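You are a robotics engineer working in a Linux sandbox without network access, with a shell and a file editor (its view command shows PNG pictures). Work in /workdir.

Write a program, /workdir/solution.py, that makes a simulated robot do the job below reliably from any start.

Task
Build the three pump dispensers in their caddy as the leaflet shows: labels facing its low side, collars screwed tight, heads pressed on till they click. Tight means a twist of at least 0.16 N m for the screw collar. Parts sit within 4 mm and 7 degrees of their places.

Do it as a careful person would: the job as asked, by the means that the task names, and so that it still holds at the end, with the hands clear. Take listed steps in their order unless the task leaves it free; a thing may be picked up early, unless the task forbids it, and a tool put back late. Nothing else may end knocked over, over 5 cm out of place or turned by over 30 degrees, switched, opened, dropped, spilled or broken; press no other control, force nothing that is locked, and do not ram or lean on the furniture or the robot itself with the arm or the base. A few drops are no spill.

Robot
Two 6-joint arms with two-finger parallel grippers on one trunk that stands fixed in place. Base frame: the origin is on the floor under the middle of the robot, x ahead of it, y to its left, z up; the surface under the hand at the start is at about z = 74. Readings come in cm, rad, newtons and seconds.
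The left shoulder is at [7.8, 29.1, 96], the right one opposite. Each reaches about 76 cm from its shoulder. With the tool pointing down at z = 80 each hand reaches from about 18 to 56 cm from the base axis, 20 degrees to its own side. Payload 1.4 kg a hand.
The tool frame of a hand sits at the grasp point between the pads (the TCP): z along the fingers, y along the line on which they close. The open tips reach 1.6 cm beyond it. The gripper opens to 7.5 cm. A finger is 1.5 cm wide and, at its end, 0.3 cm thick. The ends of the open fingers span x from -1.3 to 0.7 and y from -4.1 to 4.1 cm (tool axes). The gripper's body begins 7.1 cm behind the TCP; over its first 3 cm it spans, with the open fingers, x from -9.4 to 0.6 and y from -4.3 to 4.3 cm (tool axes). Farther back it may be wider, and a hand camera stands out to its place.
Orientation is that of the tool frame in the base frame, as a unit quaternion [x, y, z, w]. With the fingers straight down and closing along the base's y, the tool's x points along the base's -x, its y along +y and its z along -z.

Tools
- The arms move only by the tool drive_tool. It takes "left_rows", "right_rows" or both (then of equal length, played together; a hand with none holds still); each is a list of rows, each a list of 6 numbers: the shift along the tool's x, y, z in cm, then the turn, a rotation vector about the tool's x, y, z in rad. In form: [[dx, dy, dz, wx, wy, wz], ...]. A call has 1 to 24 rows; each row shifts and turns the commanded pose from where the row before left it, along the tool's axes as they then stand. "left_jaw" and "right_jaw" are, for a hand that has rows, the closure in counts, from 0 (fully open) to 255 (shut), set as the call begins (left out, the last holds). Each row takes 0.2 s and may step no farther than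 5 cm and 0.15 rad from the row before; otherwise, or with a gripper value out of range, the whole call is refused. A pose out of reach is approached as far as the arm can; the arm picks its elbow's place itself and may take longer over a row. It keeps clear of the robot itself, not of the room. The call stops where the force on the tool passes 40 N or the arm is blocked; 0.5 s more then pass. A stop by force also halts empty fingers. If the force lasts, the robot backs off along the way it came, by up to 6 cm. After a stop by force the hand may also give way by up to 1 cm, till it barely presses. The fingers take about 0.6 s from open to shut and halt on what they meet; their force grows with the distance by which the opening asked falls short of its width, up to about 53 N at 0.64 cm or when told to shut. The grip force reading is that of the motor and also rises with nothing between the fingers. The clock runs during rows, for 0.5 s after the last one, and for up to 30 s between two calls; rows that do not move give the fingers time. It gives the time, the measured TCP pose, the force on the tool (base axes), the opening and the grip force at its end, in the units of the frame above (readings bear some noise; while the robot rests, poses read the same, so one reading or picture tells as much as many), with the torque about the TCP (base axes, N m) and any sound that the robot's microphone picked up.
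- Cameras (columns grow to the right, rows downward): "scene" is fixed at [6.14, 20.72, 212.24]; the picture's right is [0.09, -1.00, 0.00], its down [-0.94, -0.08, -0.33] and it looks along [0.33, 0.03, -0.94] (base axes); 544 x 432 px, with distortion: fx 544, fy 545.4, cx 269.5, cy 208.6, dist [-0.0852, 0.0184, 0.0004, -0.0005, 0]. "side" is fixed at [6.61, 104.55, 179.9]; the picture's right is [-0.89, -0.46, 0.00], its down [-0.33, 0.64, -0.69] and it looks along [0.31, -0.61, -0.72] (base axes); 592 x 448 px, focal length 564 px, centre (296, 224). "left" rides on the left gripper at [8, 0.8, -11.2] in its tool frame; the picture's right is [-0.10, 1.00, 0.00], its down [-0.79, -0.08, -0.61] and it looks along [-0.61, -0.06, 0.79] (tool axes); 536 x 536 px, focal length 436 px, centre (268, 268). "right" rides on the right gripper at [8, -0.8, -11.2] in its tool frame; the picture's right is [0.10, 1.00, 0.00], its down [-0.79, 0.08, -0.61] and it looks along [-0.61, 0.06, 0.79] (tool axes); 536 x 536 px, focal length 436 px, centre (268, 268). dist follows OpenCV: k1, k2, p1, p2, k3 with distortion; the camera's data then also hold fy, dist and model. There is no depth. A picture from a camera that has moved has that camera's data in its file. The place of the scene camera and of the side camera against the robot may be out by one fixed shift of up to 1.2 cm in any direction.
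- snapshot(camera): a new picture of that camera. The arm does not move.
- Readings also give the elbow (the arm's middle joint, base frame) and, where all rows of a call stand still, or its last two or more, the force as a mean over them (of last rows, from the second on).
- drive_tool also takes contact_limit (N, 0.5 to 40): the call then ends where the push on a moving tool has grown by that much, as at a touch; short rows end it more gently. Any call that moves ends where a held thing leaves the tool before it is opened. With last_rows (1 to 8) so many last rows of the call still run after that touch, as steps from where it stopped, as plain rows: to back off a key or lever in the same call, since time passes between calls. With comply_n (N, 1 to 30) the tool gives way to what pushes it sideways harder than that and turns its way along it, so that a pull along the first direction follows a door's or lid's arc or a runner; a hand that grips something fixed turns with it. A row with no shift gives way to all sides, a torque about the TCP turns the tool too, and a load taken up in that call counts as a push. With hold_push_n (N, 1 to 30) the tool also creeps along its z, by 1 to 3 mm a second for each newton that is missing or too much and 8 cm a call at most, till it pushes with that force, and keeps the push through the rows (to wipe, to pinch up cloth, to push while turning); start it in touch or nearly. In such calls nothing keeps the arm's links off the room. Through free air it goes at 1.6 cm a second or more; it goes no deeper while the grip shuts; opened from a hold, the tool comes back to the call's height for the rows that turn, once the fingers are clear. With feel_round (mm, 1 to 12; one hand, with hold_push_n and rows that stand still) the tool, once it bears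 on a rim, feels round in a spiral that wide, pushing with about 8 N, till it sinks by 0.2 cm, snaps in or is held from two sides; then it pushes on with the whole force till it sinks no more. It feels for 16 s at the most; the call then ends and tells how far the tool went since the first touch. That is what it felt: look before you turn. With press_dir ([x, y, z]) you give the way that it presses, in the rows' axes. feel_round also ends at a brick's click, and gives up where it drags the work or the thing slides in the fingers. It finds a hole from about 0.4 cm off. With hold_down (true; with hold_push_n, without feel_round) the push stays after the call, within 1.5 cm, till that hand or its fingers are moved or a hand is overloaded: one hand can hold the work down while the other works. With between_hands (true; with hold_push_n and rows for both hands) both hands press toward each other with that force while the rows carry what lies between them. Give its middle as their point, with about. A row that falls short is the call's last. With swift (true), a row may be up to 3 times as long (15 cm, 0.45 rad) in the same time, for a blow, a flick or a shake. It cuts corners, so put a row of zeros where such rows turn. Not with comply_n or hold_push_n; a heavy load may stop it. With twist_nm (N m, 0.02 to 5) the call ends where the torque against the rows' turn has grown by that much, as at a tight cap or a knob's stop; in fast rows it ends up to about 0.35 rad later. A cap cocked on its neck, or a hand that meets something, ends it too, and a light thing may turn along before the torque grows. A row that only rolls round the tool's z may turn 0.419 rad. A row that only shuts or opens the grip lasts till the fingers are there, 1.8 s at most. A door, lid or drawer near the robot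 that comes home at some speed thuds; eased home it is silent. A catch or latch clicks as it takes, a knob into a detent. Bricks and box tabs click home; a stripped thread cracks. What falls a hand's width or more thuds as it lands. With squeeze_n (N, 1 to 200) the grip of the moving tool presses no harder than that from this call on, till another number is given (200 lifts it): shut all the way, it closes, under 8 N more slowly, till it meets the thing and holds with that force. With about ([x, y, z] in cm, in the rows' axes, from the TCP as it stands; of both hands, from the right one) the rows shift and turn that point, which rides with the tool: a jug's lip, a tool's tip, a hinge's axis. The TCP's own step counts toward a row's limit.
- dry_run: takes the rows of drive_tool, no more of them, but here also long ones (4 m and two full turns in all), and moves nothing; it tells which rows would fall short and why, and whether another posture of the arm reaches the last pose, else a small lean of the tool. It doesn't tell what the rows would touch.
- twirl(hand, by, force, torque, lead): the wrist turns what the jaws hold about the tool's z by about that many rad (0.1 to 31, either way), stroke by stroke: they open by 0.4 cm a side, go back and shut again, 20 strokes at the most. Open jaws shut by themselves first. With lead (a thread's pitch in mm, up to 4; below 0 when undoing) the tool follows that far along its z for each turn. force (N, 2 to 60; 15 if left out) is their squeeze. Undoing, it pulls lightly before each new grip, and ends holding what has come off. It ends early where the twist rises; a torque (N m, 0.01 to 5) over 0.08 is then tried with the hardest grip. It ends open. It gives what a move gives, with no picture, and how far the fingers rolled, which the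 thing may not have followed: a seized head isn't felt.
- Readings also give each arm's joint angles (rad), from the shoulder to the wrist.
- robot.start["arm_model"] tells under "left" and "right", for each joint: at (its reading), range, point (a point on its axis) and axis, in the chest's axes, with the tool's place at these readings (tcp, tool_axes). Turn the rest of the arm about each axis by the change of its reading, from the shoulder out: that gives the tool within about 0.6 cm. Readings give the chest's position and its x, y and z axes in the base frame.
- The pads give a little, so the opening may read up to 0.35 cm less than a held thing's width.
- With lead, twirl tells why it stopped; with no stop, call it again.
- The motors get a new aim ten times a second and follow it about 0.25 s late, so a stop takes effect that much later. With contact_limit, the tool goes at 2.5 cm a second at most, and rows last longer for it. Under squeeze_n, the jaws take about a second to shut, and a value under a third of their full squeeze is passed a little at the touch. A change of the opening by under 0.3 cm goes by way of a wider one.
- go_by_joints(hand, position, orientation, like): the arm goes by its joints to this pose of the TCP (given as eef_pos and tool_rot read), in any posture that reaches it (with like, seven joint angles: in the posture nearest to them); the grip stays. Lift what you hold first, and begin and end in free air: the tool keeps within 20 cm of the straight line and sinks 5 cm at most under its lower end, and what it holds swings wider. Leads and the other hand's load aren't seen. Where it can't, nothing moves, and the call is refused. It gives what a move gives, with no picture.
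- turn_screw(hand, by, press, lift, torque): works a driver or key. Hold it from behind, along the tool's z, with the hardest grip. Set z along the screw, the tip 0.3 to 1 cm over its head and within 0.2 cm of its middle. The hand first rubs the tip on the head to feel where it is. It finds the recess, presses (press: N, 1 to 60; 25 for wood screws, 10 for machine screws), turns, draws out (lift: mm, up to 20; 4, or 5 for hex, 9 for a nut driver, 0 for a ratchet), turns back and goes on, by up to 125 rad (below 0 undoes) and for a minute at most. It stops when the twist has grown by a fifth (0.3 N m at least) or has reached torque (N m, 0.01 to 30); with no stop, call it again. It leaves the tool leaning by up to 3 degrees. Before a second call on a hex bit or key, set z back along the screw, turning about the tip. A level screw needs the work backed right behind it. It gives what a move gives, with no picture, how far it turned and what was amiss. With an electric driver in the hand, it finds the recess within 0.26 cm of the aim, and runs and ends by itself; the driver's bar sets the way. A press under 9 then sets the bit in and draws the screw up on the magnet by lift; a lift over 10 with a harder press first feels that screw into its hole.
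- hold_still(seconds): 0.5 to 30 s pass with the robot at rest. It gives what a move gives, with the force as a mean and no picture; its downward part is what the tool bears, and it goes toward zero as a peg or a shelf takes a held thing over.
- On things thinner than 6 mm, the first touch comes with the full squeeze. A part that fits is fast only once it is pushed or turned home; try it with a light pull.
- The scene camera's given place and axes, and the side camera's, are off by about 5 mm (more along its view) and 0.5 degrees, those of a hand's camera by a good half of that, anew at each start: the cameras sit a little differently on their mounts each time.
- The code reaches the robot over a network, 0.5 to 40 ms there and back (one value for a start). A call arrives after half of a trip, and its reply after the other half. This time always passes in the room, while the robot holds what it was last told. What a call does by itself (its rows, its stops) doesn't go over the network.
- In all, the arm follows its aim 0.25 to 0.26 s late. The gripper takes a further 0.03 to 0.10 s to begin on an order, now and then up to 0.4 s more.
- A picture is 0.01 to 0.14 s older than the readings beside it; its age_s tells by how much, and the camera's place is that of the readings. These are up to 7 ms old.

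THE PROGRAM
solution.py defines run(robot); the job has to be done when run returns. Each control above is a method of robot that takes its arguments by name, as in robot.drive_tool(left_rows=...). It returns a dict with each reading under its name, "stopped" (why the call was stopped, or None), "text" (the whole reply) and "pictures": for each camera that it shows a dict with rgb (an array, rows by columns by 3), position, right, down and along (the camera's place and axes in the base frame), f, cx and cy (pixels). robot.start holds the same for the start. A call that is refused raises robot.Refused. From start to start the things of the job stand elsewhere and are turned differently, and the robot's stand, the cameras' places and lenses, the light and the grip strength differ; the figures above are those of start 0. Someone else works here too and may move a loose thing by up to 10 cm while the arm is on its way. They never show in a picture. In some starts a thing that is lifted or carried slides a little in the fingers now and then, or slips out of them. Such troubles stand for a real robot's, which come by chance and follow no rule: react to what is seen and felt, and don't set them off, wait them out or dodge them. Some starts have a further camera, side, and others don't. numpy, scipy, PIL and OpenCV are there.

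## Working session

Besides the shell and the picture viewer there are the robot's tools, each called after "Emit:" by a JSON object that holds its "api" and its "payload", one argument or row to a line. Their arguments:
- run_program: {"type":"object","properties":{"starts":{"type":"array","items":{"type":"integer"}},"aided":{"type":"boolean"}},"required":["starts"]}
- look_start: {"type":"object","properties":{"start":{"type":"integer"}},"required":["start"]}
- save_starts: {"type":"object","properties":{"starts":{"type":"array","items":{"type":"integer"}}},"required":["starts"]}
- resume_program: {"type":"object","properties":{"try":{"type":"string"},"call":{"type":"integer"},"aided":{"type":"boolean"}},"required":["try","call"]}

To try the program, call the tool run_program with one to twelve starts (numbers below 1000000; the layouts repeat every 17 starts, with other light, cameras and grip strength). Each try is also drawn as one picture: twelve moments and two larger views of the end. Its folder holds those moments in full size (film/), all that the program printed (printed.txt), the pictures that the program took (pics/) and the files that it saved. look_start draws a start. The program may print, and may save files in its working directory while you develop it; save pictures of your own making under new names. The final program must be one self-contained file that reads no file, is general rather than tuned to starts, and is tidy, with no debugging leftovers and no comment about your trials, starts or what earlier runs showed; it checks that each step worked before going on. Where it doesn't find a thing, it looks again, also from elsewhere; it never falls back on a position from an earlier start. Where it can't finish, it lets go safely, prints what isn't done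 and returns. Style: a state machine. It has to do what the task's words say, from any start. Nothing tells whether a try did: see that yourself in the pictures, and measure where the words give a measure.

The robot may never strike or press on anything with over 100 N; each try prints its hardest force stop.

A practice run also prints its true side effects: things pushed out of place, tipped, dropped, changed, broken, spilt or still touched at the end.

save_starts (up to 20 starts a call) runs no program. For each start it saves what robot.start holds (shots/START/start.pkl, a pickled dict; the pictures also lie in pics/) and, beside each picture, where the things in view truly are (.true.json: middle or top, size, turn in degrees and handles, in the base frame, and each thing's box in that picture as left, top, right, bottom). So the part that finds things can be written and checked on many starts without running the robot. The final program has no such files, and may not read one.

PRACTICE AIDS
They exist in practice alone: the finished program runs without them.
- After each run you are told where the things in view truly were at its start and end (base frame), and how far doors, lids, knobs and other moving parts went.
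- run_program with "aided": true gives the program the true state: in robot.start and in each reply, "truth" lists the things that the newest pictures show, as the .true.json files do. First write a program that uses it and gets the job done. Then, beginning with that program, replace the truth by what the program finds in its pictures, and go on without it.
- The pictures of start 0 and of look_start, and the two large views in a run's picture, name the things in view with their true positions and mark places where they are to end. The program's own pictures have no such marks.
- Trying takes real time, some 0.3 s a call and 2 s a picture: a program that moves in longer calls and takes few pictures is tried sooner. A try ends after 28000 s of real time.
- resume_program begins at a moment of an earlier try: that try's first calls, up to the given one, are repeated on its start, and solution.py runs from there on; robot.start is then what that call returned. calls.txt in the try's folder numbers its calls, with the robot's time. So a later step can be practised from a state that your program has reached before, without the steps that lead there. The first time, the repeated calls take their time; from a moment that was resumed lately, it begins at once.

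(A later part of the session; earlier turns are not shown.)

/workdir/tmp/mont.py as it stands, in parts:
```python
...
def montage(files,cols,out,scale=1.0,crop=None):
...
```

View /workdir/tmp/m1.png

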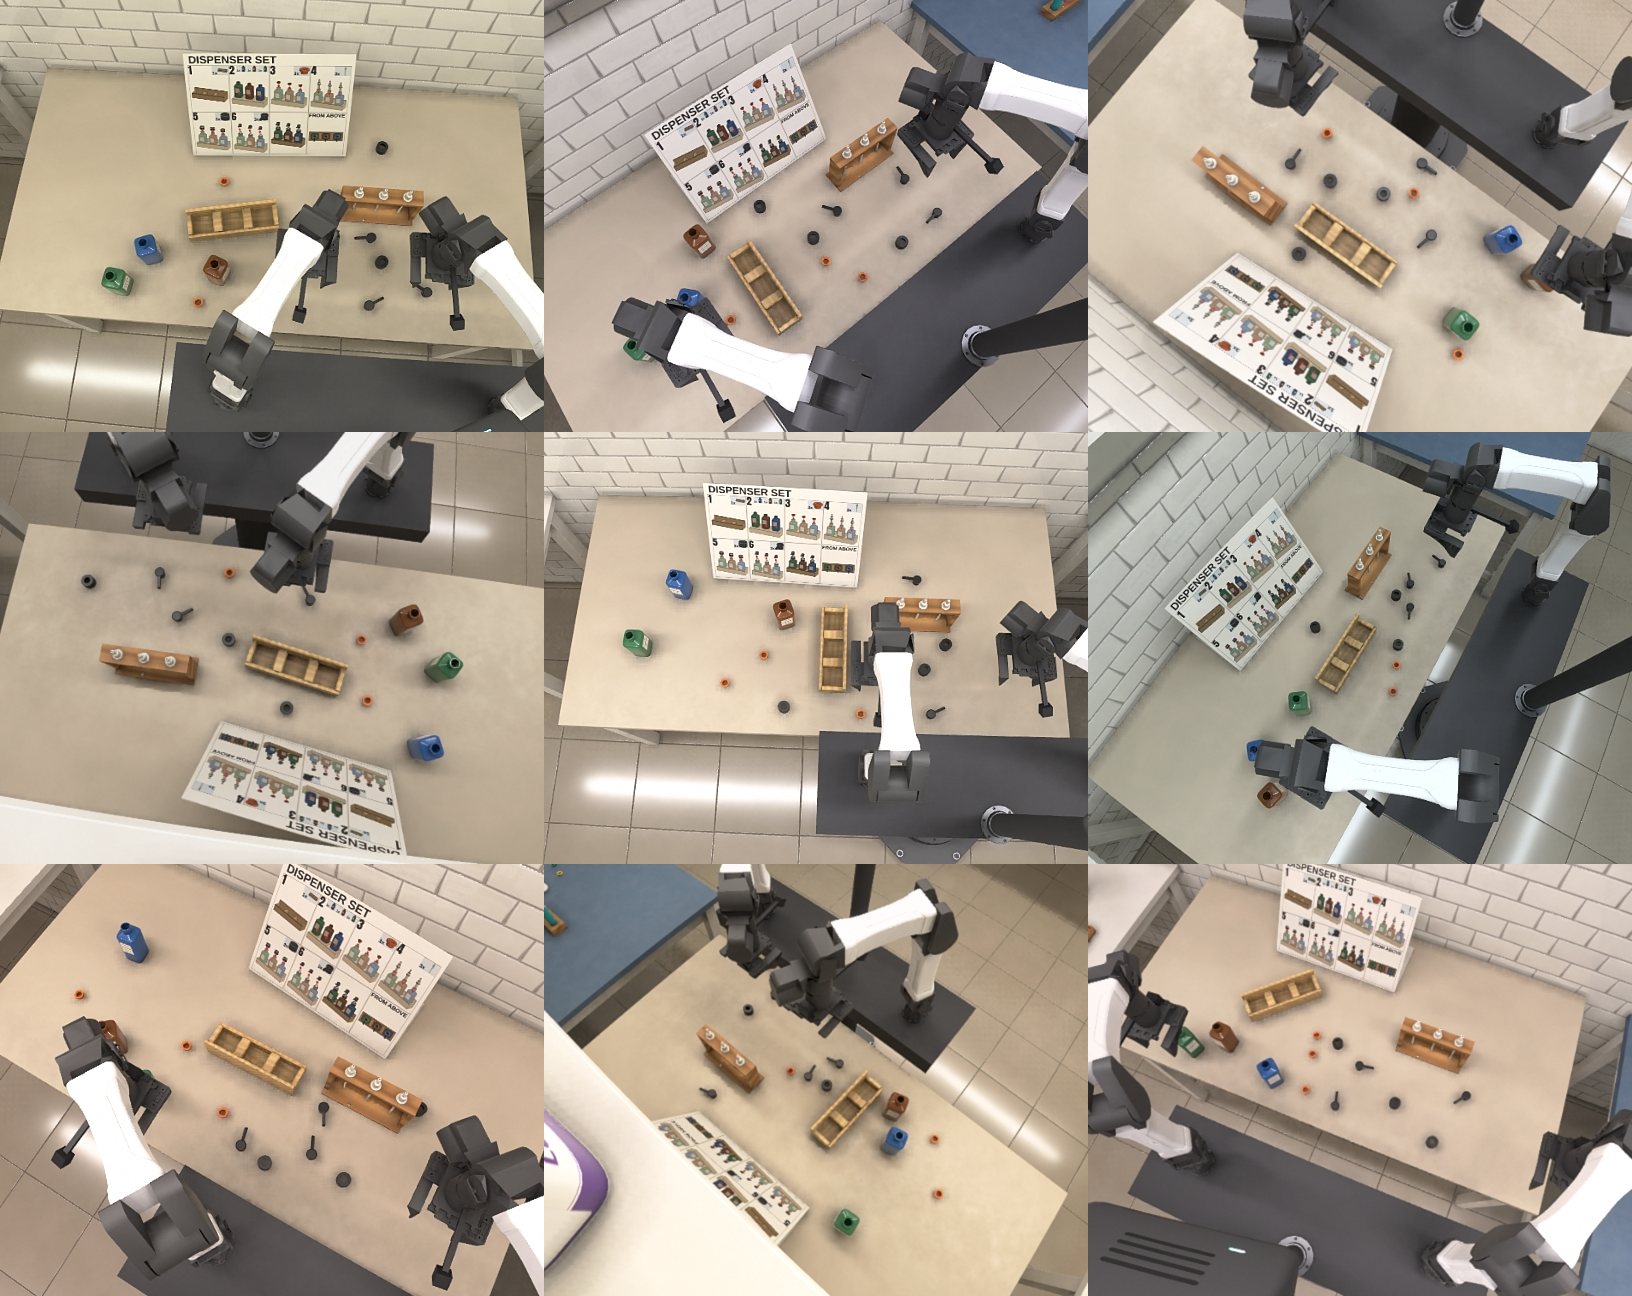

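View /workdir/tmp/m2.png

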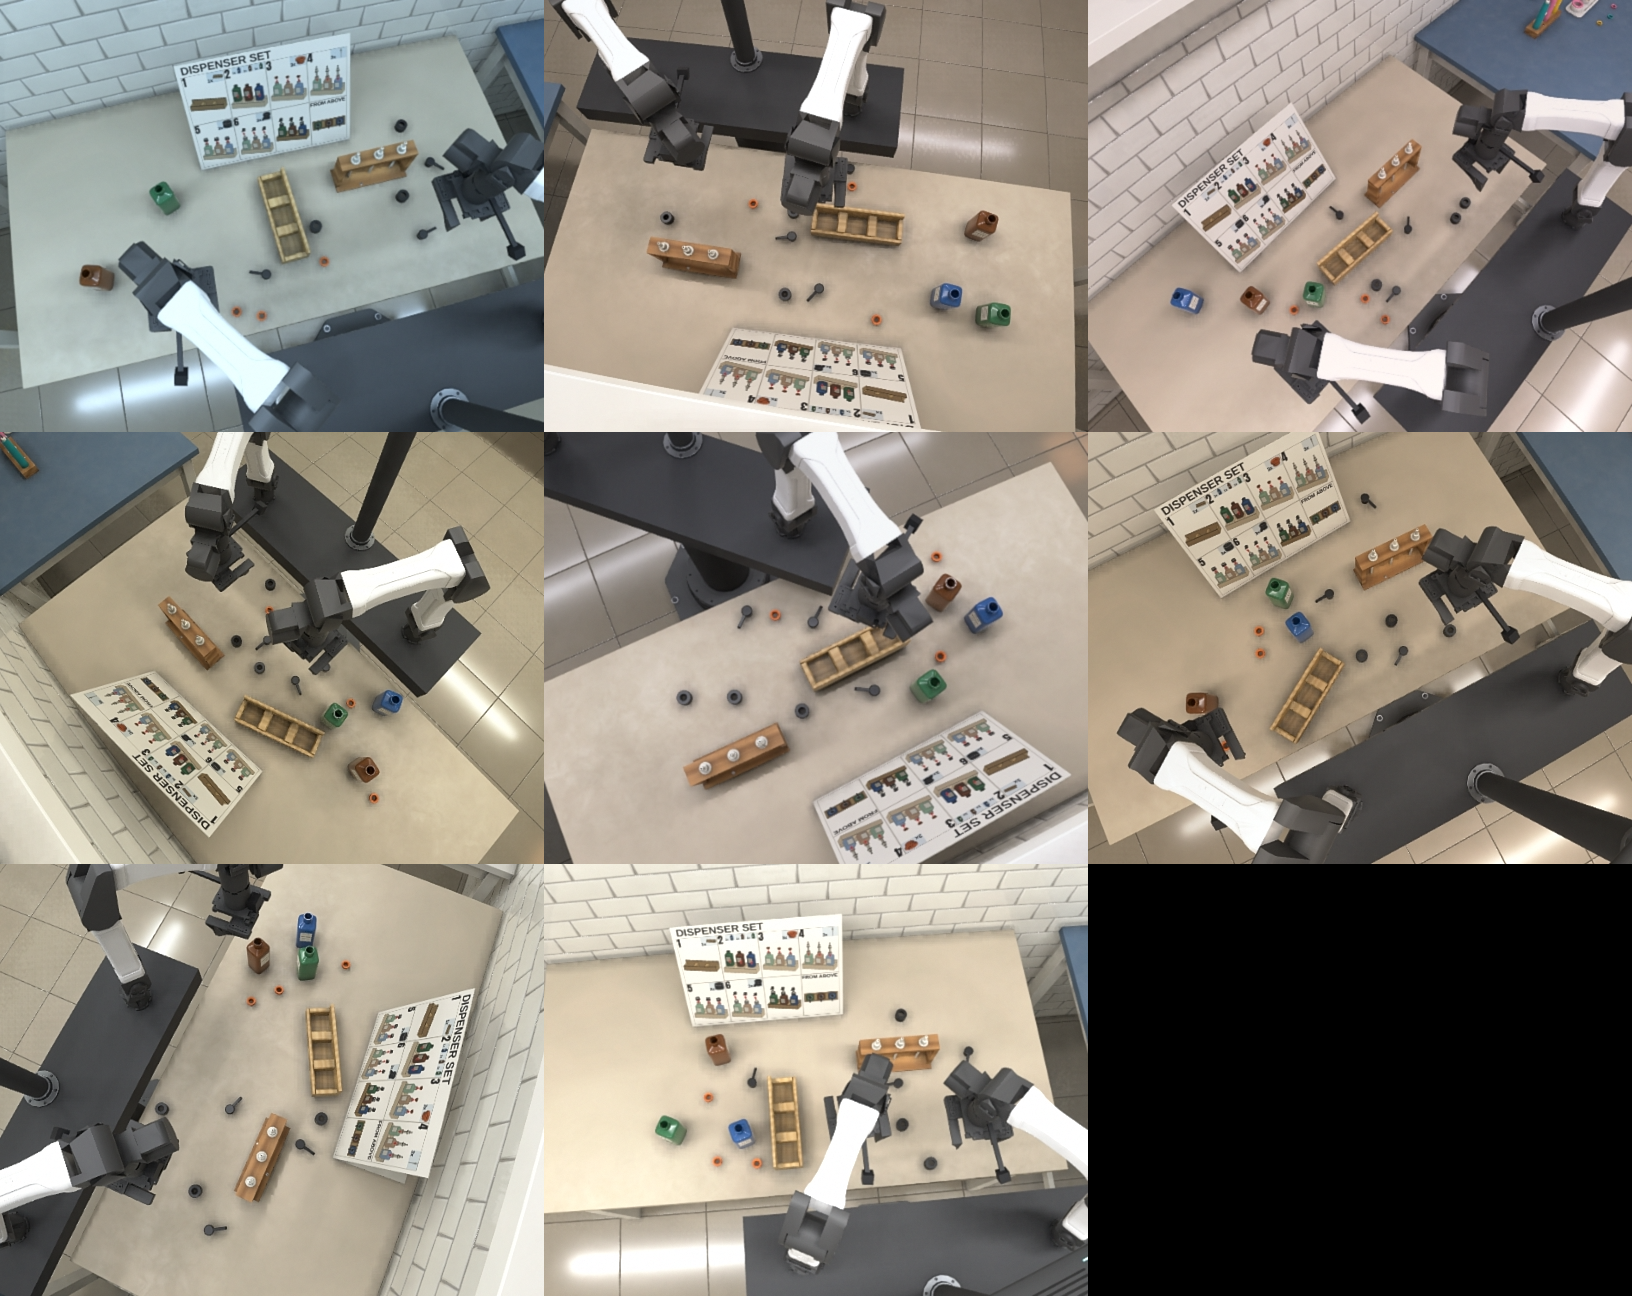

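View /workdir/tmp/leaf0.png

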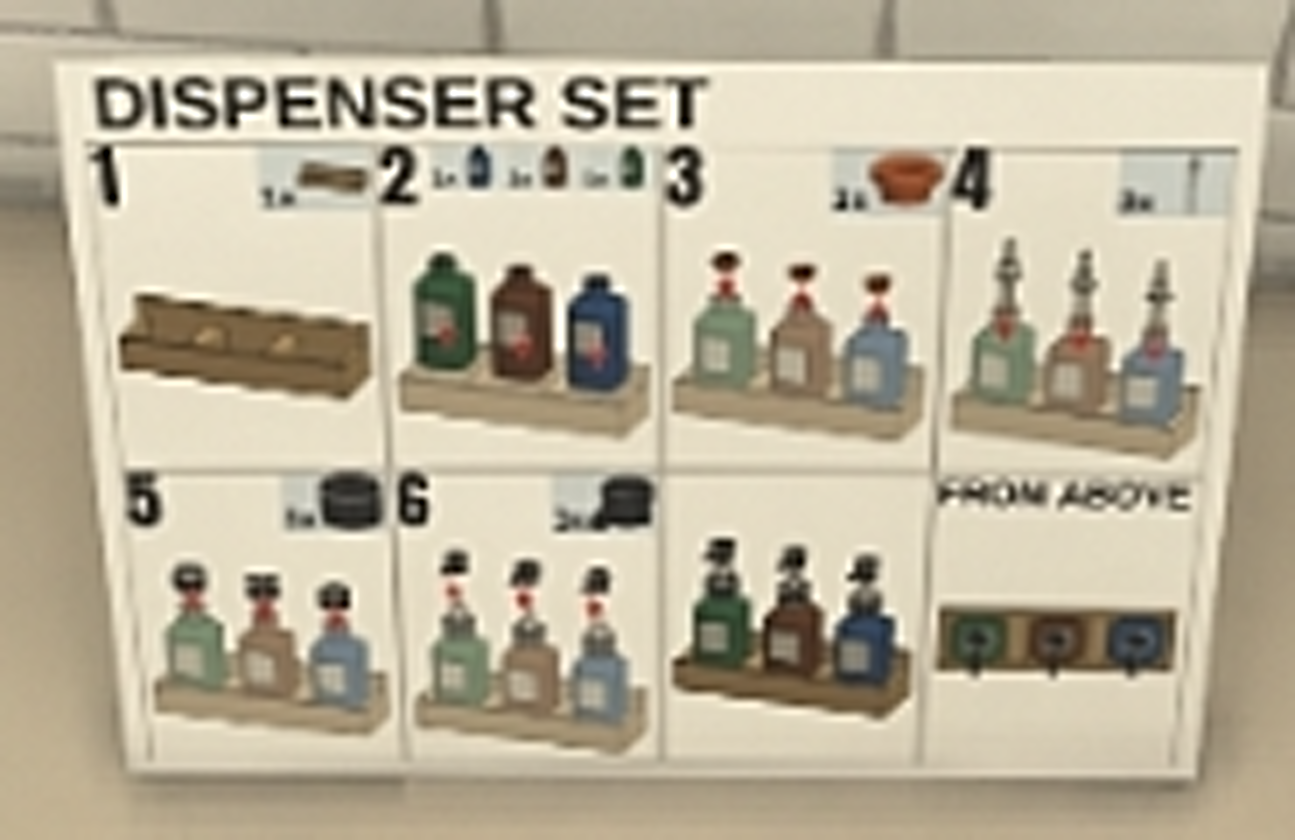

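```bash
cd /workdir; cat > tmp/geo.py <<'E'
import numpy as np,cv2,pickle,json,glob
def load(s): return pickle.load(open(f'/workdir/shots/{s}/start.pkl','rb'))
def truth(s):
    seen={}
    for f in glob.glob(f'/workdir/shots/{s}/pics/*.true.json'):
        for t in json.load(open(f))['things']:
            seen[(t['name'],tuple(t['centre']))]=t
    return list(seen.values())
def proj(c,P):
    P=np.asarray(P,float)
    R=np.array([c['right'],c['down'],c['along']],float)
    q=(P-np.array(c['position']))@R.T
    x=q[...,0]/q[...,2];y=q[...,1]/q[...,2]
    if 'dist' in c:
        k1,k2,p1,p2,k3=c['dist'];r=x*x+y*y;g=1+k1*r+k2*r*r+k3*r**3
        x,y=x*g+2*p1*x*y+p2*(r+2*x*x),y*g+p1*(r+2*y*y)+2*p2*x*y
    return np.stack([c['f']*x+c['cx'],c.get('fy',c['f'])*y+c['cy']],-1)
E
python3 - <<'E'
import sys; sys.path.insert(0,'tmp')
from geo import *; from mont import montage
ims=[]
for s in range(17):
    d=load(s); p=d['pictures'] if 'pictures' in d else d
    print(s,list(d.keys())[-6:], {k:(np.round(v['position']).tolist(),v['f'],v['rgb'].shape[:2], v.get('dist') is not None) for k,v in p.items() if isinstance(v,dict) and 'rgb' in v})
    print('   ',d['left_eef_pos'],d['right_eef_pos'],d['chest position'],d['arm_model']['left']['point'][0],d['arm_model']['right']['point'][0])
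    c=p['scene']
    X,Y=np.meshgrid(np.arange(110,-10,-0.25),np.arange(120,-60,-0.25),indexing='ij')
    uv=proj(c,np.stack([X,Y,X*0+74],-1)).astype(np.float32)
    ims.append(cv2.remap(c['rgb'][...,::-1],uv[...,0],uv[...,1],cv2.INTER_LINEAR))
montage(ims[:9],3,'tmp/m1.png',0.8); montage(ims[9:],3,'tmp/m2.png',0.8)
E
```

```text
0 ['right_joint angles', 'right_elbow', 'chest position', 'chest axes', 'pictures', 'arm_model'] {'scene': ([6.0, 21.0, 212.0], 544.0, (432, 544), True), 'right': ([23.0, -13.0, 110.0], 436.0, (536, 536), False), 'left': ([21.0, 17.0, 110.0], 436.0, (536, 536), False), 'side': ([7.0, 105.0, 180.0], 564.3, (448, 592), False)}
    [29.36, 15.7, 98.65] [30.96, -11.84, 98.69] [-0.01, -0.01, 96.0] [6.0, 30.0, -4.09] [6.0, -30.0, -4.09]
1 ['right_joint angles', 'right_elbow', 'chest position', 'chest axes', 'pictures', 'arm_model'] {'scene': ([12.0, 34.0, 183.0], 428.2, (432, 544), True), 'right': ([22.0, -16.0, 112.0], 436.0, (536, 536), False), 'left': ([19.0, 46.0, 110.0], 436.0, (536, 536), False), 'side': ([77.0, 84.0, 194.0], 546.7, (448, 592), False)}
    [26.63, 45.58, 98.44] [29.93, -15.47, 101.22] [-0.01, -0.01, 95.99] [6.0, 30.0, -4.09] [6.0, -30.0, -4.09]
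2 ['right_joint angles', 'right_elbow', 'chest position', 'chest axes', 'pictures', 'arm_model'] {'scene': ([53.0, 14.0, 181.0], 453.2, (432, 544), True), 'right': ([22.0, -16.0, 110.0], 436.0, (536, 536), False), 'left': ([20.0, 44.0, 110.0], 436.0, (536, 536), False), 'side': ([30.0, -60.0, 140.0], 615.4, (448, 592), False)}
    [28.09, 43.4, 98.54] [29.56, -15.13, 98.71] [-0.01, 0.0, 95.99] [6.0, 30.0, -4.09] [6.0, -30.0, -4.09]
3 ['right_joint angles', 'right_elbow', 'chest position', 'chest axes', 'pictures', 'arm_model'] {'scene': ([68.0, 12.0, 187.0], 461.9, (432, 544), True), 'right': ([17.0, -13.0, 114.0], 436.0, (536, 536), False), 'left': ([23.0, 13.0, 110.0], 436.0, (536, 536), False), 'side': ([12.0, 145.0, 188.0], 615.4, (448, 592), False)}
    [31.02, 12.38, 98.73] [24.5, -11.68, 102.65] [0.01, 0.01, 96.01] [6.0, 30.0, -4.09] [6.0, -30.0, -4.09]
4 ['right_joint angles', 'right_elbow', 'chest position', 'chest axes', 'pictures', 'arm_model'] {'scene': ([-0.0, 43.0, 217.0], 529.1, (432, 544), True), 'right': ([19.0, -3.0, 110.0], 436.0, (536, 536), False), 'left': ([17.0, 31.0, 110.0], 436.0, (536, 536), False), 'side': ([19.0, 113.0, 158.0], 390.9, (448, 592), False)}
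    [24.8, 30.61, 98.54] [26.97, -1.68, 98.78] [-0.01, 0.0, 96.02] [6.0, 30.0, -4.09] [6.0, -30.0, -4.09]
5 ['right_joint angles', 'right_elbow', 'chest position', 'chest axes', 'pictures', 'arm_model'] {'scene': ([25.0, 39.0, 182.0], 363.2, (432, 544), True), 'right': ([24.0, -24.0, 113.0], 436.0, (536, 536), False), 'left': ([22.0, 42.0, 110.0], 436.0, (536, 536), False), 'side': ([66.0, 90.0, 141.0], 474.2, (448, 592), False)}
    [29.46, 41.17, 98.72] [31.53, -23.54, 101.72] [-0.01, -0.01, 95.99] [6.0, 30.0, -4.09] [6.0, -30.0, -4.09]
6 ['right_joint angles', 'right_elbow', 'chest position', 'chest axes', 'pictures', 'arm_model'] {'scene': ([13.0, 21.0, 181.0], 472.7, (432, 544), True), 'right': ([19.0, -2.0, 110.0], 436.0, (536, 536), False), 'left': ([9.0, 54.0, 109.0], 436.0, (536, 536), False), 'side': ([14.0, 125.0, 140.0], 426.7, (448, 592), False)}
    [16.5, 53.12, 98.1] [27.12, -0.64, 98.88] [-0.0, 0.01, 96.0] [6.0, 30.0, -4.09] [6.0, -30.0, -4.09]
7 ['right_joint angles', 'right_elbow', 'chest position', 'chest axes', 'pictures', 'arm_model'] {'scene': ([69.0, 45.0, 180.0], 369.0, (432, 544), True), 'right': ([18.0, -9.0, 110.0], 436.0, (536, 536), False), 'left': ([21.0, 17.0, 114.0], 436.0, (536, 536), False), 'side': ([3.0, 85.0, 158.0], 546.2, (448, 592), False)}
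    [29.13, 16.27, 102.38] [26.0, -8.0, 98.75] [-0.0, 0.01, 95.99] [6.0, 30.0, -4.09] [6.0, -30.0, -4.09]
8 ['right_joint angles', 'right_elbow', 'chest position', 'chest axes', 'pictures', 'arm_model'] {'scene': ([9.0, -10.0, 183.0], 393.9, (432, 544), True), 'right': ([19.0, -46.0, 113.0], 436.0, (536, 536), False), 'left': ([18.0, 48.0, 110.0], 436.0, (536, 536), False), 'side': ([70.0, -54.0, 165.0], 529.1, (448, 592), False)}
    [25.58, 46.98, 98.57] [27.15, -45.24, 102.05] [0.01, 0.0, 96.02] [6.0, 30.0, -4.09] [6.0, -30.0, -4.09]
9 ['right_joint angles', 'right_elbow', 'chest position', 'chest axes', 'pictures', 'arm_model'] {'scene': ([18.0, 33.0, 185.0], 435.4, (432, 544), True), 'right': ([23.0, -12.0, 110.0], 436.0, (536, 536), False), 'left': ([18.0, 48.0, 110.0], 436.0, (536, 536), False), 'side': ([71.0, -33.0, 165.0], 465.2, (448, 592), False)}
    [25.72, 47.3, 98.36] [31.33, -11.48, 98.75] [-0.0, -0.0, 96.0] [6.0, 30.0, -4.09] [6.0, -30.0, -4.09]
10 ['right_joint angles', 'right_elbow', 'chest position', 'chest axes', 'pictures', 'arm_model'] {'scene': ([66.0, 30.0, 183.0], 420.5, (432, 544), True), 'right': ([19.0, -5.0, 110.0], 436.0, (536, 536), False), 'left': ([23.0, 26.0, 110.0], 436.0, (536, 536), False), 'side': ([7.0, 102.0, 142.0], 516.2, (448, 592), False)}
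    [30.93, 24.45, 98.68] [26.85, -4.12, 98.73] [0.01, 0.0, 95.99] [6.0, 30.0, -4.09] [6.0, -30.0, -4.09]
11 ['right_joint angles', 'right_elbow', 'chest position', 'chest axes', 'pictures', 'arm_model'] {'scene': ([21.0, 43.0, 187.0], 392.1, (432, 544), True), 'right': ([22.0, -16.0, 110.0], 436.0, (536, 536), False), 'left': ([18.0, 47.0, 110.0], 436.0, (536, 536), False), 'side': ([56.0, 123.0, 179.0], 613.0, (448, 592), False)}
    [26.25, 46.31, 98.46] [29.75, -14.75, 98.72] [0.0, -0.01, 95.99] [6.0, 30.0, -4.09] [6.0, -30.0, -4.09]
12 ['right_joint angles', 'right_elbow', 'chest position', 'chest axes', 'pictures', 'arm_model'] {'scene': ([56.0, 27.0, 178.0], 364.4, (432, 544), True), 'right': ([23.0, -13.0, 110.0], 436.0, (536, 536), False), 'left': ([22.0, 16.0, 110.0], 436.0, (536, 536), False), 'side': ([-35.0, 126.0, 196.0], 615.4, (448, 592), False)}
    [29.6, 15.24, 98.71] [30.92, -12.08, 98.74] [0.01, 0.01, 96.01] [6.0, 30.0, -4.09] [6.0, -30.0, -4.09]
13 ['right_joint angles', 'right_elbow', 'chest position', 'chest axes', 'pictures', 'arm_model'] {'scene': ([50.0, 52.0, 195.0], 544.0, (432, 544), True), 'right': ([32.0, -31.0, 100.0], 436.0, (536, 536), False), 'left': ([8.0, 54.0, 110.0], 436.0, (536, 536), False), 'side': ([68.0, -48.0, 154.0], 615.4, (448, 592), False)}
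    [16.05, 53.92, 98.37] [39.75, -30.31, 88.41] [-0.01, 0.0, 96.01] [6.0, 30.0, -4.09] [6.0, -30.0, -4.09]
14 ['right_joint angles', 'right_elbow', 'chest position', 'chest axes', 'pictures', 'arm_model'] {'scene': ([20.0, 20.0, 185.0], 421.3, (432, 544), True), 'right': ([23.0, -12.0, 110.0], 436.0, (536, 536), False), 'left': ([17.0, 48.0, 110.0], 436.0, (536, 536), False), 'side': ([63.0, 98.0, 141.0], 535.2, (448, 592), False)}
    [25.0, 47.48, 98.47] [31.54, -10.89, 98.7] [-0.01, 0.01, 95.99] [6.0, 30.0, -4.09] [6.0, -30.0, -4.09]
15 ['right_joint angles', 'right_elbow', 'chest position', 'chest axes', 'pictures', 'arm_model'] {'scene': ([54.0, 4.0, 180.0], 410.1, (432, 544), True), 'right': ([19.0, -5.0, 110.0], 436.0, (536, 536), False), 'left': ([13.0, 52.0, 110.0], 436.0, (536, 536), False), 'side': ([-31.0, 109.0, 160.0], 615.4, (448, 592), False)}
    [20.87, 51.67, 98.39] [26.85, -3.86, 98.8] [-0.02, 0.01, 96.01] [6.0, 30.0, -4.09] [6.0, -30.0, -4.09]
16 ['right_joint angles', 'right_elbow', 'chest position', 'chest axes', 'pictures', 'arm_model'] {'scene': ([8.0, 28.0, 214.0], 544.0, (432, 544), True), 'right': ([18.0, -9.0, 110.0], 436.0, (536, 536), False), 'left': ([21.0, 17.0, 110.0], 436.0, (536, 536), False), 'side': ([18.0, 78.0, 160.0], 428.6, (448, 592), False)}
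    [29.04, 16.64, 98.51] [26.08, -7.92, 98.75] [-0.0, 0.02, 96.01] [6.0, 30.0, -4.09] [6.0, -30.0, -4.09]
```

View /workdir/tmp/m1.png

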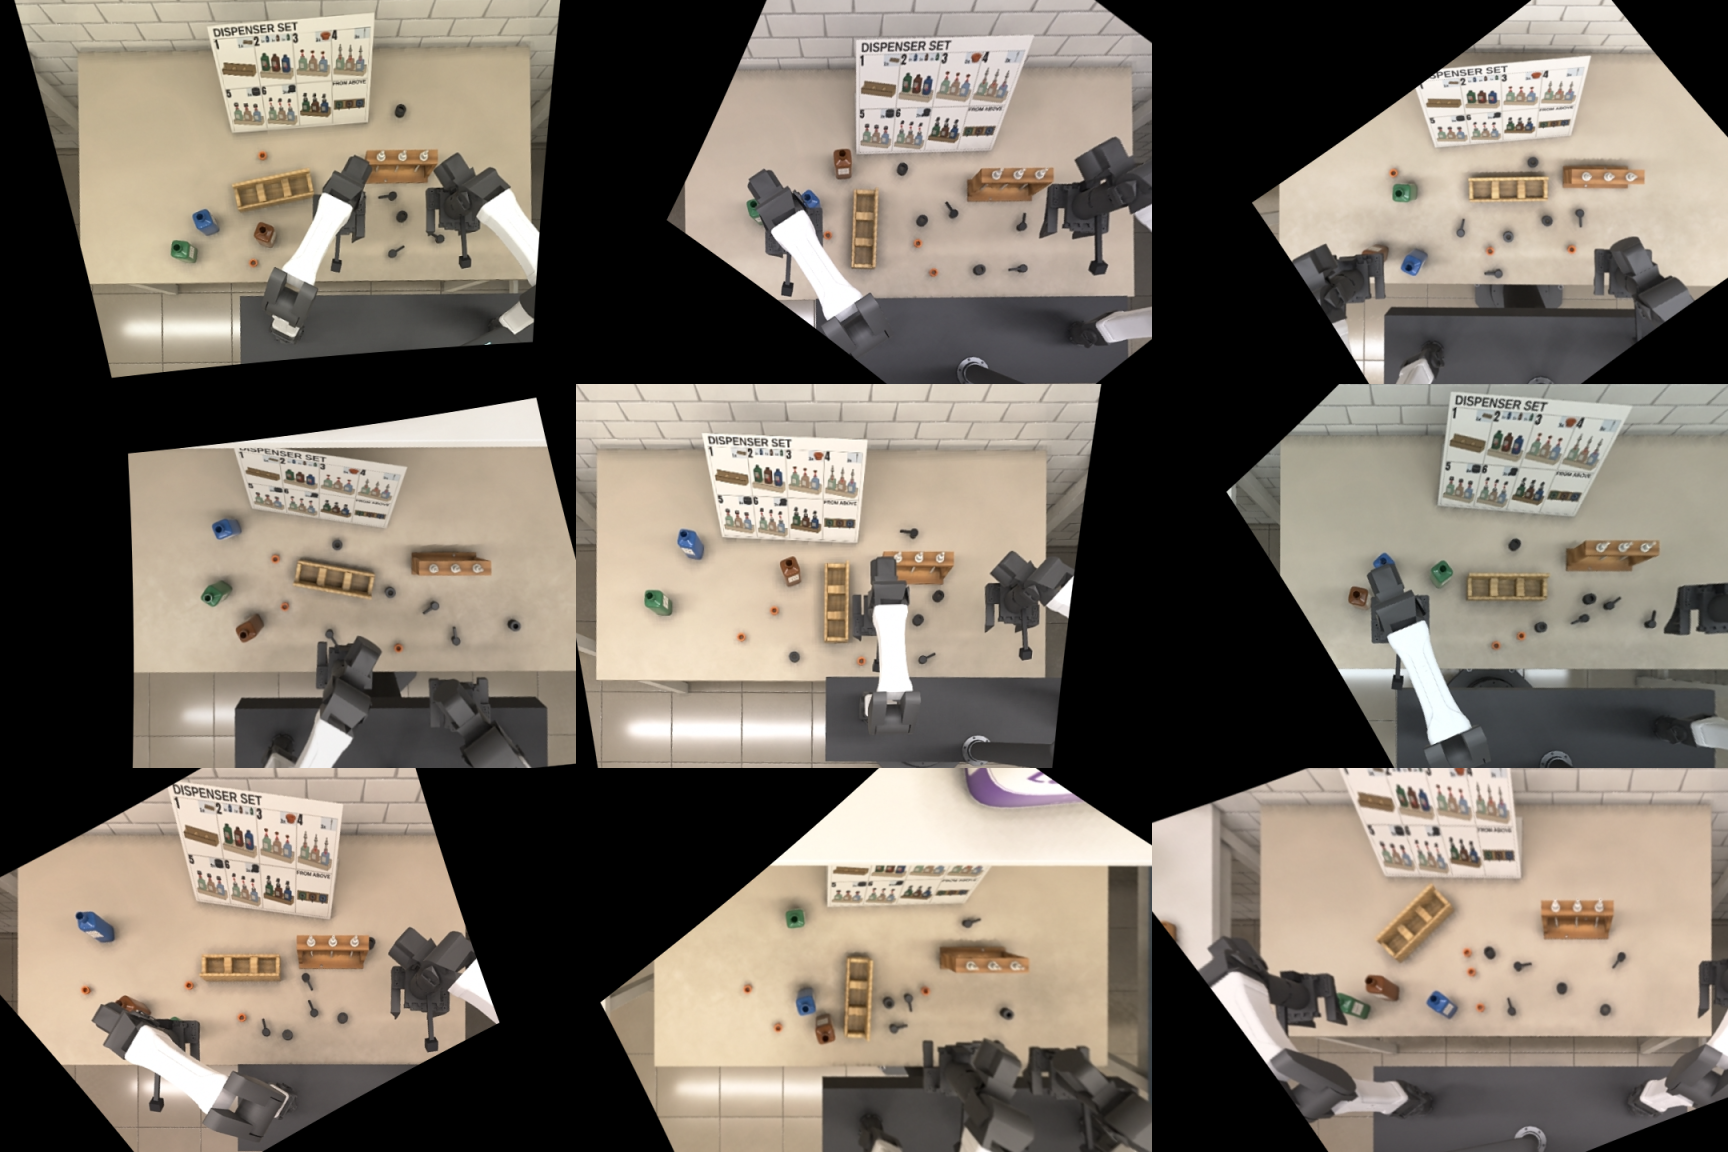

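```bash
mkdir -p /workdir/dev; cd /workdir; cat > dev/kin0.py <<'E'
import numpy as np, math, pickle
from scipy.spatial.transform import Rotation as Rot
def rv(v): return Rot.from_rotvec(v).as_matrix()
def vr(R): return Rot.from_matrix(R).as_rotvec()
def Rz(a): c,s=math.cos(a),math.sin(a); return np.array([[c,-s,0],[s,c,0],[0,0,1.]])
def Ry(a): c,s=math.cos(a),math.sin(a); return np.array([[c,0,s],[0,1,0],[-s,0,c]])
def Rx(a): c,s=math.cos(a),math.sin(a); return np.array([[1,0,0],[0,c,-s],[0,s,c]])
DOWN=np.diag([-1.,1,-1])
def toolR(az,tilt,roll=0.):
    """fingers lean by tilt from straight down toward azimuth az"""
    return Rz(az)@Ry(-tilt)@DOWN@Rz(roll)
SG={'left':-1,'right':1}
BASE={'left':np.array([6.,30,96]),'right':np.array([6.,-30,96])}
L1,L2,L2o,L3,L4,OX=26.4,24.5,6.0,7.4,16.65,4.4
LO=np.array([-2.583,-1.535,0.035,-1.535,0.035,-2.059]);HI=np.array([3.019,2.059,3.054,1.535,3.106,2.059])
def fk(h,q):
    s=SG[h]
    R=Rz(s*q[0]);p=BASE[h]+R@[2,0,0]
    R=R@Ry(q[1]);p=p+R@[0,0,L1]
    R=R@Ry(q[2]);p=p+R@[-L2o,0,L2]
    R=R@Ry(q[3]);p=p+R@[0,0,L3]
    R=R@Rx(s*(q[4]-math.pi/2))
    R=R@Rz(s*q[5]);p=p+R@[OX,0,L4]
    return p,R
def ik(h,p,R):
    s=SG[h]
    W=p-R@[OX,0,L4]-BASE[h]
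    az=math.atan2(W[1],W[0]);Q=Rz(-az)@R
    z=Q[:,2];ph=math.atan2(z[0],z[2])
    if ph<0: ph+=2*math.pi
    M=Ry(-ph)@Q
    a=math.atan2(-M[1,2],M[2,2]);M=Rx(-a)@M;b=math.atan2(M[1,0],M[0,0])
    r=math.hypot(W[0],W[1])-2-L3*math.sin(ph);zz=W[2]-L3*math.cos(ph)
    F=math.hypot(L2,L2o);c=(r*r+zz*zz-L1*L1-F*F)/(2*L1*F)
    if abs(c)>1: return None
    e=math.acos(c);q2=math.atan2(r,zz)-math.atan2(F*math.sin(e),L1+F*c);q3=e+math.atan2(L2o,L2)
    q=np.array([s*az,q2,q3,ph-q2-q3,s*a+math.pi/2,s*b])
    return q if np.all(q>LO) and np.all(q<HI) else None
def q6(r,h): q=r[h+'_joint angles'];return np.array(q[:2]+q[3:],float)
def pose(r,h): return np.array(r[h+'_eef_pos'],float),Rot.from_quat(r[h+'_tool_rot']).as_matrix()
E
python3 - <<'E'
import sys; sys.path[:0]=['tmp','dev']
from geo import *; from kin0 import *
np.set_printoptions(precision=3,suppress=True)
for s in [0,1,6,8,13]:
    d=load(s)
    for h in ['left','right']:
        q=q6(d,h);p,R=fk(h,q);P,RR=pose(d,h)
        print(s,h,p-P,vr(R.T@RR),ik(h,P,RR)-q)
E
```

```text
0 left [ 0.001 -0.003  0.016] [-0.002  0.    -0.   ] [ 0.001  0.001 -0.     0.001  0.002  0.001]
0 right [-0.042 -0.014 -0.013] [-0.001  0.     0.001] [-0.001  0.001 -0.002  0.    -0.001  0.   ]
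1 left [ 0.022  0.014 -0.031] [-0.001  0.001  0.001] [ 0.001 -0.001 -0.     0.001  0.001 -0.   ]
1 right [ 0.032 -0.031  0.04 ] [-0.     0.002 -0.001] [ 0.001  0.001  0.001 -0.    -0.001 -0.   ]
6 left [ 0.027  0.031 -0.015] [0.    0.002 0.001] [ 0.001 -0.001  0.     0.002  0.001 -0.   ]
6 right [-0.004  0.01   0.021] [ 0.003  0.001 -0.001] [ 0.     0.003 -0.003  0.003  0.001 -0.001]
8 left [-0.011  0.024 -0.001] [0.002 0.    0.001] [ 0.     0.001 -0.001  0.001 -0.001 -0.001]
8 right [-0.009  0.021 -0.041] [ 0.001 -0.002  0.003] [-0.001 -0.001 -0.001 -0.001 -0.     0.002]
13 left [ 0.018  0.006 -0.031] [0.001 0.001 0.002] [-0.     0.    -0.001  0.002  0.    -0.002]
13 right [-0.009  0.044 -0.009] [ 0.001  0.001 -0.001] [-0.001  0.001 -0.001  0.001  0.001 -0.002]
```

```bash
cd /workdir; cat > dev/ex_base.py <<'E'
import time
np.set_printoptions(precision=3,suppress=True)
class Bot:
    def __init__(s,robot):
        s.r=robot;s.last=robot.start;s.cmd={h:pose(s.last,h) for h in SG};s.log=[];s.n=0
    def note(s,name,r,**k):
        s.n+=1
        s.last=r if 'left_eef_pos' in r else s.last
        s.log.append(dict(name=name,r=r,cmd={h:(s.cmd[h][0].copy(),s.cmd[h][1].copy()) for h in SG},**k))
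        return r
    def rows(s,h,poses):
        p,R=s.cmd[h];out=[]
        for P,Q in poses:
            out.append([*map(float,R.T@(P-p)),*map(float,vr(R.T@Q))]);p,R=P,Q
        return out
    def play(s,h,poses,jaw=None,**k):
        for i in range(0,len(poses),24):
            a={h+'_rows':s.rows(h,poses[i:i+24])}
            if jaw is not None:a[h+'_jaw']=jaw
            r=s.r.drive_tool(**a,**k);s.cmd[h]=poses[i:i+24][-1];s.note('drive',r,h=h)
            if r['stopped']:
                print('STOP',r['stopped']);s.cmd[h]=pose(r,h);break
        return r
    def line(s,h,p,R=None,step=3.,astep=.12,still=0,**k):
        p0,R0=s.cmd[h];R=R0 if R is None else R;p=np.array(p,float);w=vr(R0.T@R)
        n=max(1,math.ceil(max(np.linalg.norm(p-p0)/step,np.linalg.norm(w)/astep)))
        return s.play(h,[(p0+(p-p0)*i/n,R0@rv(w*i/n)) for i in range(1,n+1)]+[(p,R)]*still,**k)
    def joints(s,h,p,R,still=0,**k):
        q0=ik(h,*s.cmd[h]);q1=ik(h,np.array(p,float),R)
        if q1 is None: print('NO IK',h,p);return
        if q0 is None:q0=q6(s.last,h)
        n=1
        while True:
            P=[s.cmd[h]]+[fk(h,q0+(q1-q0)*i/n) for i in range(1,n+1)]
            if all(np.linalg.norm(a[0]-b[0])<4 and np.linalg.norm(vr(a[1].T@b[1]))<.14 for a,b in zip(P,P[1:])) or n>100:break
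            n+=1
        return s.play(h,P[1:]+P[-1:]*still,**k)
    def err(s,h,tag=''):
        p,R=pose(s.last,h);P,Q=s.cmd[h]
        print(tag,h,'t',s.last['t'],'p',p,'dp',p-P,'dR',np.degrees(vr(R@Q.T)),'F',s.last[h+'_force'],'open',s.last[h+'_opening'],s.last[h+'_grip_force'])
    def snap(s,c,tag=''):
        return s.note('snap',s.r.snapshot(camera=c),cam=c,tag=tag)
    def save(s): pickle.dump(s.log,open('log.pkl','wb'))
CAMP={'left':np.array([8,.8,-11.2]),'right':np.array([8,-.8,-11.2])}
CAMZ={'left':np.array([-.61,-.06,.79]),'right':np.array([-.61,.06,.79])}
def viewpose(h,T,d,tilt,roll=0,az=None):
    T=np.array(T,float)
    if az is None: az=math.atan2(*(T-BASE[h])[[1,0]])
    R=toolR(az,tilt,roll)
    return T-R@(CAMP[h]+CAMZ[h]*d),R
E
cat > dev/ex1.py <<'E'
def run(robot):
    b=Bot(robot)
    try:
        t=time.time()
        for i in range(3):
            r=b.line('left',b.cmd['left'][0]);b.err('left','zero')
            print(time.time()-t,list(r.keys()),list(r['pictures'].keys()))
        print(r['text'])
        r=b.snap('left');print(time.time()-t,r['text'],list(r.keys()))
        for i in range(2):
            b.line('left',b.cmd['left'][0]+[0,5,0]);b.err('left','+y')
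            b.line('left',b.cmd['left'][0]);b.err('left','zero')
            b.line('left',b.cmd['left'][0]+[0,-5,0]);b.err('left','-y')
            b.line('left',b.cmd['left'][0]);b.err('left','zero')
        for i in range(6):
            b.line('left',b.cmd['left'][0]+[0,.2,0]);b.err('left','+.2y')
        for i in range(6):
            b.line('left',b.cmd['left'][0]+[.2,0,0]);b.err('left','+.2x')
        for i in range(6):
            b.line('left',b.cmd['left'][0]+[0,0,.2]);b.err('left','+.2z')
        for i in range(6):
            b.line('left',b.cmd['left'][0]+[0,0,-.2]);b.err('left','-.2z')
        for T,d,tilt in [((48.7,34.2,77),30,-.2),((48.7,34.2,77),25,0),((34.9,36.6,84),22,0),((38.8,54.4,84),22,.2),((46.3,18.4,74.6),18,0),((46.3,18.4,74.6),19,.4),((46.7,7.9,75),19,.3),((80,28,88),36,.75)]:
            p,R=viewpose('left',T,d,tilt)
            b.line('left',np.r_[b.cmd['left'][0][:2],max(b.cmd['left'][0][2],92)])
            b.joints('left',np.r_[p[:2],max(p[2],92)],R);b.line('left',p,R);b.err('left');b.snap('left')
        b.line('left',np.r_[b.cmd['left'][0][:2],100]);b.joints('left',(10,60,95),toolR(1.4,0))
        for T,d,tilt in [((55,-3,85),26,.6),((55,-9,87),19,.8),((55,-9,87),19,.4),((41,-4.7,75),17,0),((30.4,-3,75),17,0),((34.7,-14.9,75),17,0)]:
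            p,R=viewpose('right',T,d,tilt)
            b.line('right',np.r_[b.cmd['right'][0][:2],max(b.cmd['right'][0][2],92)])
            b.joints('right',np.r_[p[:2],max(p[2],92)],R);b.line('right',p,R);b.err('right');b.snap('right')
        b.snap('scene');b.snap('side')
        print(time.time()-t)
    finally: b.save()
E
cat dev/kin0.py dev/ex_base.py dev/ex1.py > solution.py
```

```text
(no output)
```

Emit:
{"api": "run_program", "payload": {
  "starts": [0],
  "aided": true
}}

```text
start 0: the program ran to its end; ended at 86 s after 96 calls; force stops 0; side effects: none; picture: runs/003_start0/film.png
truly, at the start (base frame, cm): caddy middle [48.7, 34.2, 77.1], turned -79.0 degrees; green bottle middle [30.2, 61.0, 80.1], turned 173.0 degrees; neck seal middle [46.3, 18.4, 74.6], turned 168.0 degrees; pump middle [55.0, 3.0, 82.4], turned -90.0 degrees; brown bottle middle [34.9, 36.6, 80.1], turned 158.0 degrees; neck seal middle [27.3, 41.0, 74.6], turned 30.0 degrees; pump middle [55.0, -3.0, 82.4], turned -90.0 degrees; blue bottle middle [38.8, 54.4, 80.1], turned -159.0 degrees; neck seal middle [60.2, 37.8, 74.6], turned -15.0 degrees; pump middle [55.0, -9.0, 82.4], turned -90.0 degrees; screw collar middle [46.7, 7.9, 75.1], turned 164.0 degrees; pump head middle [47.1, -0.3, 75.1], turned -174.0 degrees; screw collar middle [73.3, -4.6, 75.1], turned 174.0 degrees; pump head middle [30.4, -3.0, 75.1], turned 32.0 degrees; screw collar middle [41.0, -4.7, 75.1], turned -4.0 degrees; pump head middle [34.7, -14.9, 75.1], turned 149.0 degrees
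truly, at the end (base frame, cm): caddy middle [48.7, 34.2, 77.1], turned -79.0 degrees; green bottle middle [30.2, 61.0, 80.1], turned 173.0 degrees; neck seal middle [46.3, 18.4, 74.6], turned 168.0 degrees; pump middle [55.0, 3.0, 82.4], turned -90.0 degrees; brown bottle middle [34.9, 36.6, 80.1], turned 158.0 degrees; neck seal middle [27.3, 41.0, 74.6], turned 30.0 degrees; pump middle [55.0, -3.0, 82.4], turned -90.0 degrees; blue bottle middle [38.8, 54.4, 80.1], turned -159.0 degrees; neck seal middle [60.2, 37.8, 74.6], turned -15.0 degrees; pump middle [55.0, -9.0, 82.4], turned -90.0 degrees; screw collar middle [46.7, 7.9, 75.1], turned 164.0 degrees; pump head middle [47.1, -0.3, 75.1], turned -174.0 degrees; screw collar middle [73.3, -4.6, 75.1], turned 174.0 degrees; pump head middle [30.4, -3.0, 75.1], turned 32.0 degrees; screw collar middle [41.0, -4.7, 75.1], turned -4.0 degrees; pump head middle [34.7, -14.9, 75.1], turned 149.0 degrees
 dR [-0.116 -0.342  0.231] F [-1.9, 1.0, -1.6] open 7.49 0.0
-.2z left t 23.5 p [30.29 16.77 99.76] dp [-0.27 -0.13  0.11] dR [-0.116 -0.342  0.231] F [-1.0, 0.1, -0.7] open 7.49 0.0
-.2z left t 24.2 p [30.31 16.76 99.75] dp [-0.25 -0.14  0.3 ] dR [-0.116 -0.342  0.231] F [-0.9, 0.0, -0.8] open 7.49 0.0
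-.2z left t 25.0 p [30.33 16.77 99.72] dp [-0.23 -0.13  0.47] dR [-0.231 -0.342  0.231] F [0.1, -0.4, 1.6] open 7.49 0.0
-.2z left t 25.8 p [30.43 16.72 99.69] dp [-0.13 -0.18  0.64] dR [-0.347 -0.685  0.233] F [0.1, -0.6, 1.1] open 7.49 0.0
-.2z left t 26.5 p [30.45 16.7  99.57] dp [-0.11 -0.2   0.72] dR [-0.347 -0.685  0.233] F [0.2, -1.4, -0.1] open 7.49 0.1
-.2z left t 27.2 p [30.53 16.66 99.38] dp [-0.03 -0.24  0.73] dR [-0.347 -0.8    0.233] F [-0.5, -0.4, -0.4] open 7.49 0.2
 left t 30.5 p [41.04 34.43 92.17] dp [ 0.013 -0.02   0.873] dR [ 0.239 -1.1    0.819] F [0.3, -0.1, 1.6] open 7.49 0.0
 left t 33.4 p [41.24 34.38 86.62] dp [-0.176  0.193  1.07 ] dR [0.115 0.006 0.691] F [0.3, 0.1, -0.5] open 7.49 0.0
 left t 36.7 p [29.34 35.65 90.58] dp [-0.16 -0.25  0.4 ] dR [ 0.125  0.937 -0.348] F [1.0, -0.9, 0.6] open 7.49 0.1
 left t 40.0 p [33.08 50.79 89.77] dp [-0.163 -0.124  0.79 ] dR [ 0.173  0.528 -0.313] F [-0.7, 0.5, -0.1] open 7.49 0.1
 left t 45.2 p [43.26 19.32 78.6 ] dp [-0.254 -0.173  0.98 ] dR [-0.228  0.842 -0.154] F [0.4, 0.0, -0.1] open 7.49 0.0
 left t 49.7 p [41.36 19.87 77.34] dp [-0.431 -0.182  0.629] dR [ 0.094  1.488 -0.152] F [0.4, 0.4, -0.1] open 7.49 0.0
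 left t 54.2 p [42.62 10.41 78.35] dp [-0.239  0.037  0.771] dR [0.328 1.097 0.282] F [0.7, 0.0, 0.6] open 7.49 0.1
 left t 58.5 p [58.08 29.95 92.43] dp [ 0.001 -0.003  1.331] dR [-0.031 -0.354  0.676] F [0.2, -0.3, 0.7] open 7.49 0.0
 right t 67.9 p [44.7  -9.21 89.01] dp [-0.366  0.132  0.739] dR [0.313 0.844 0.037] F [-0.3, 1.0, -0.8] open 7.53 0.1
 right t 70.8 p [ 49.79 -11.36  87.37] dp [-0.533  0.014  0.291] dR [-0.292  1.391  0.219] F [-0.7, 1.2, 0.4] open 7.53 0.0
 right t 73.8 p [ 50.55 -11.05  90.53] dp [-0.181  0.149  1.419] dR [ 0.286 -0.354  0.158] F [-0.5, -0.7, -0.1] open 7.53 0.1
 right t 77.5 p [39.08 -6.38 78.31] dp [-0.128 -0.113  1.08 ] dR [-0.141  0.436  0.248] F [0.3, -0.2, 0.3] open 7.53 0.0
 right t 81.8 p [28.68 -5.12 78.19] dp [-0.294 -0.214  0.96 ] dR [-0.581  0.745  0.622] F [-0.1, -0.4, -0.6] open 7.53 0.1
 right t 86.3 p [ 32.44 -16.38  77.96] dp [-0.265 -0.182  0.73 ] dR [-0.358  0.974  0.017] F [-0.7, -0.1, -0.6] open 7.53 0.0
99.41561532020569
```

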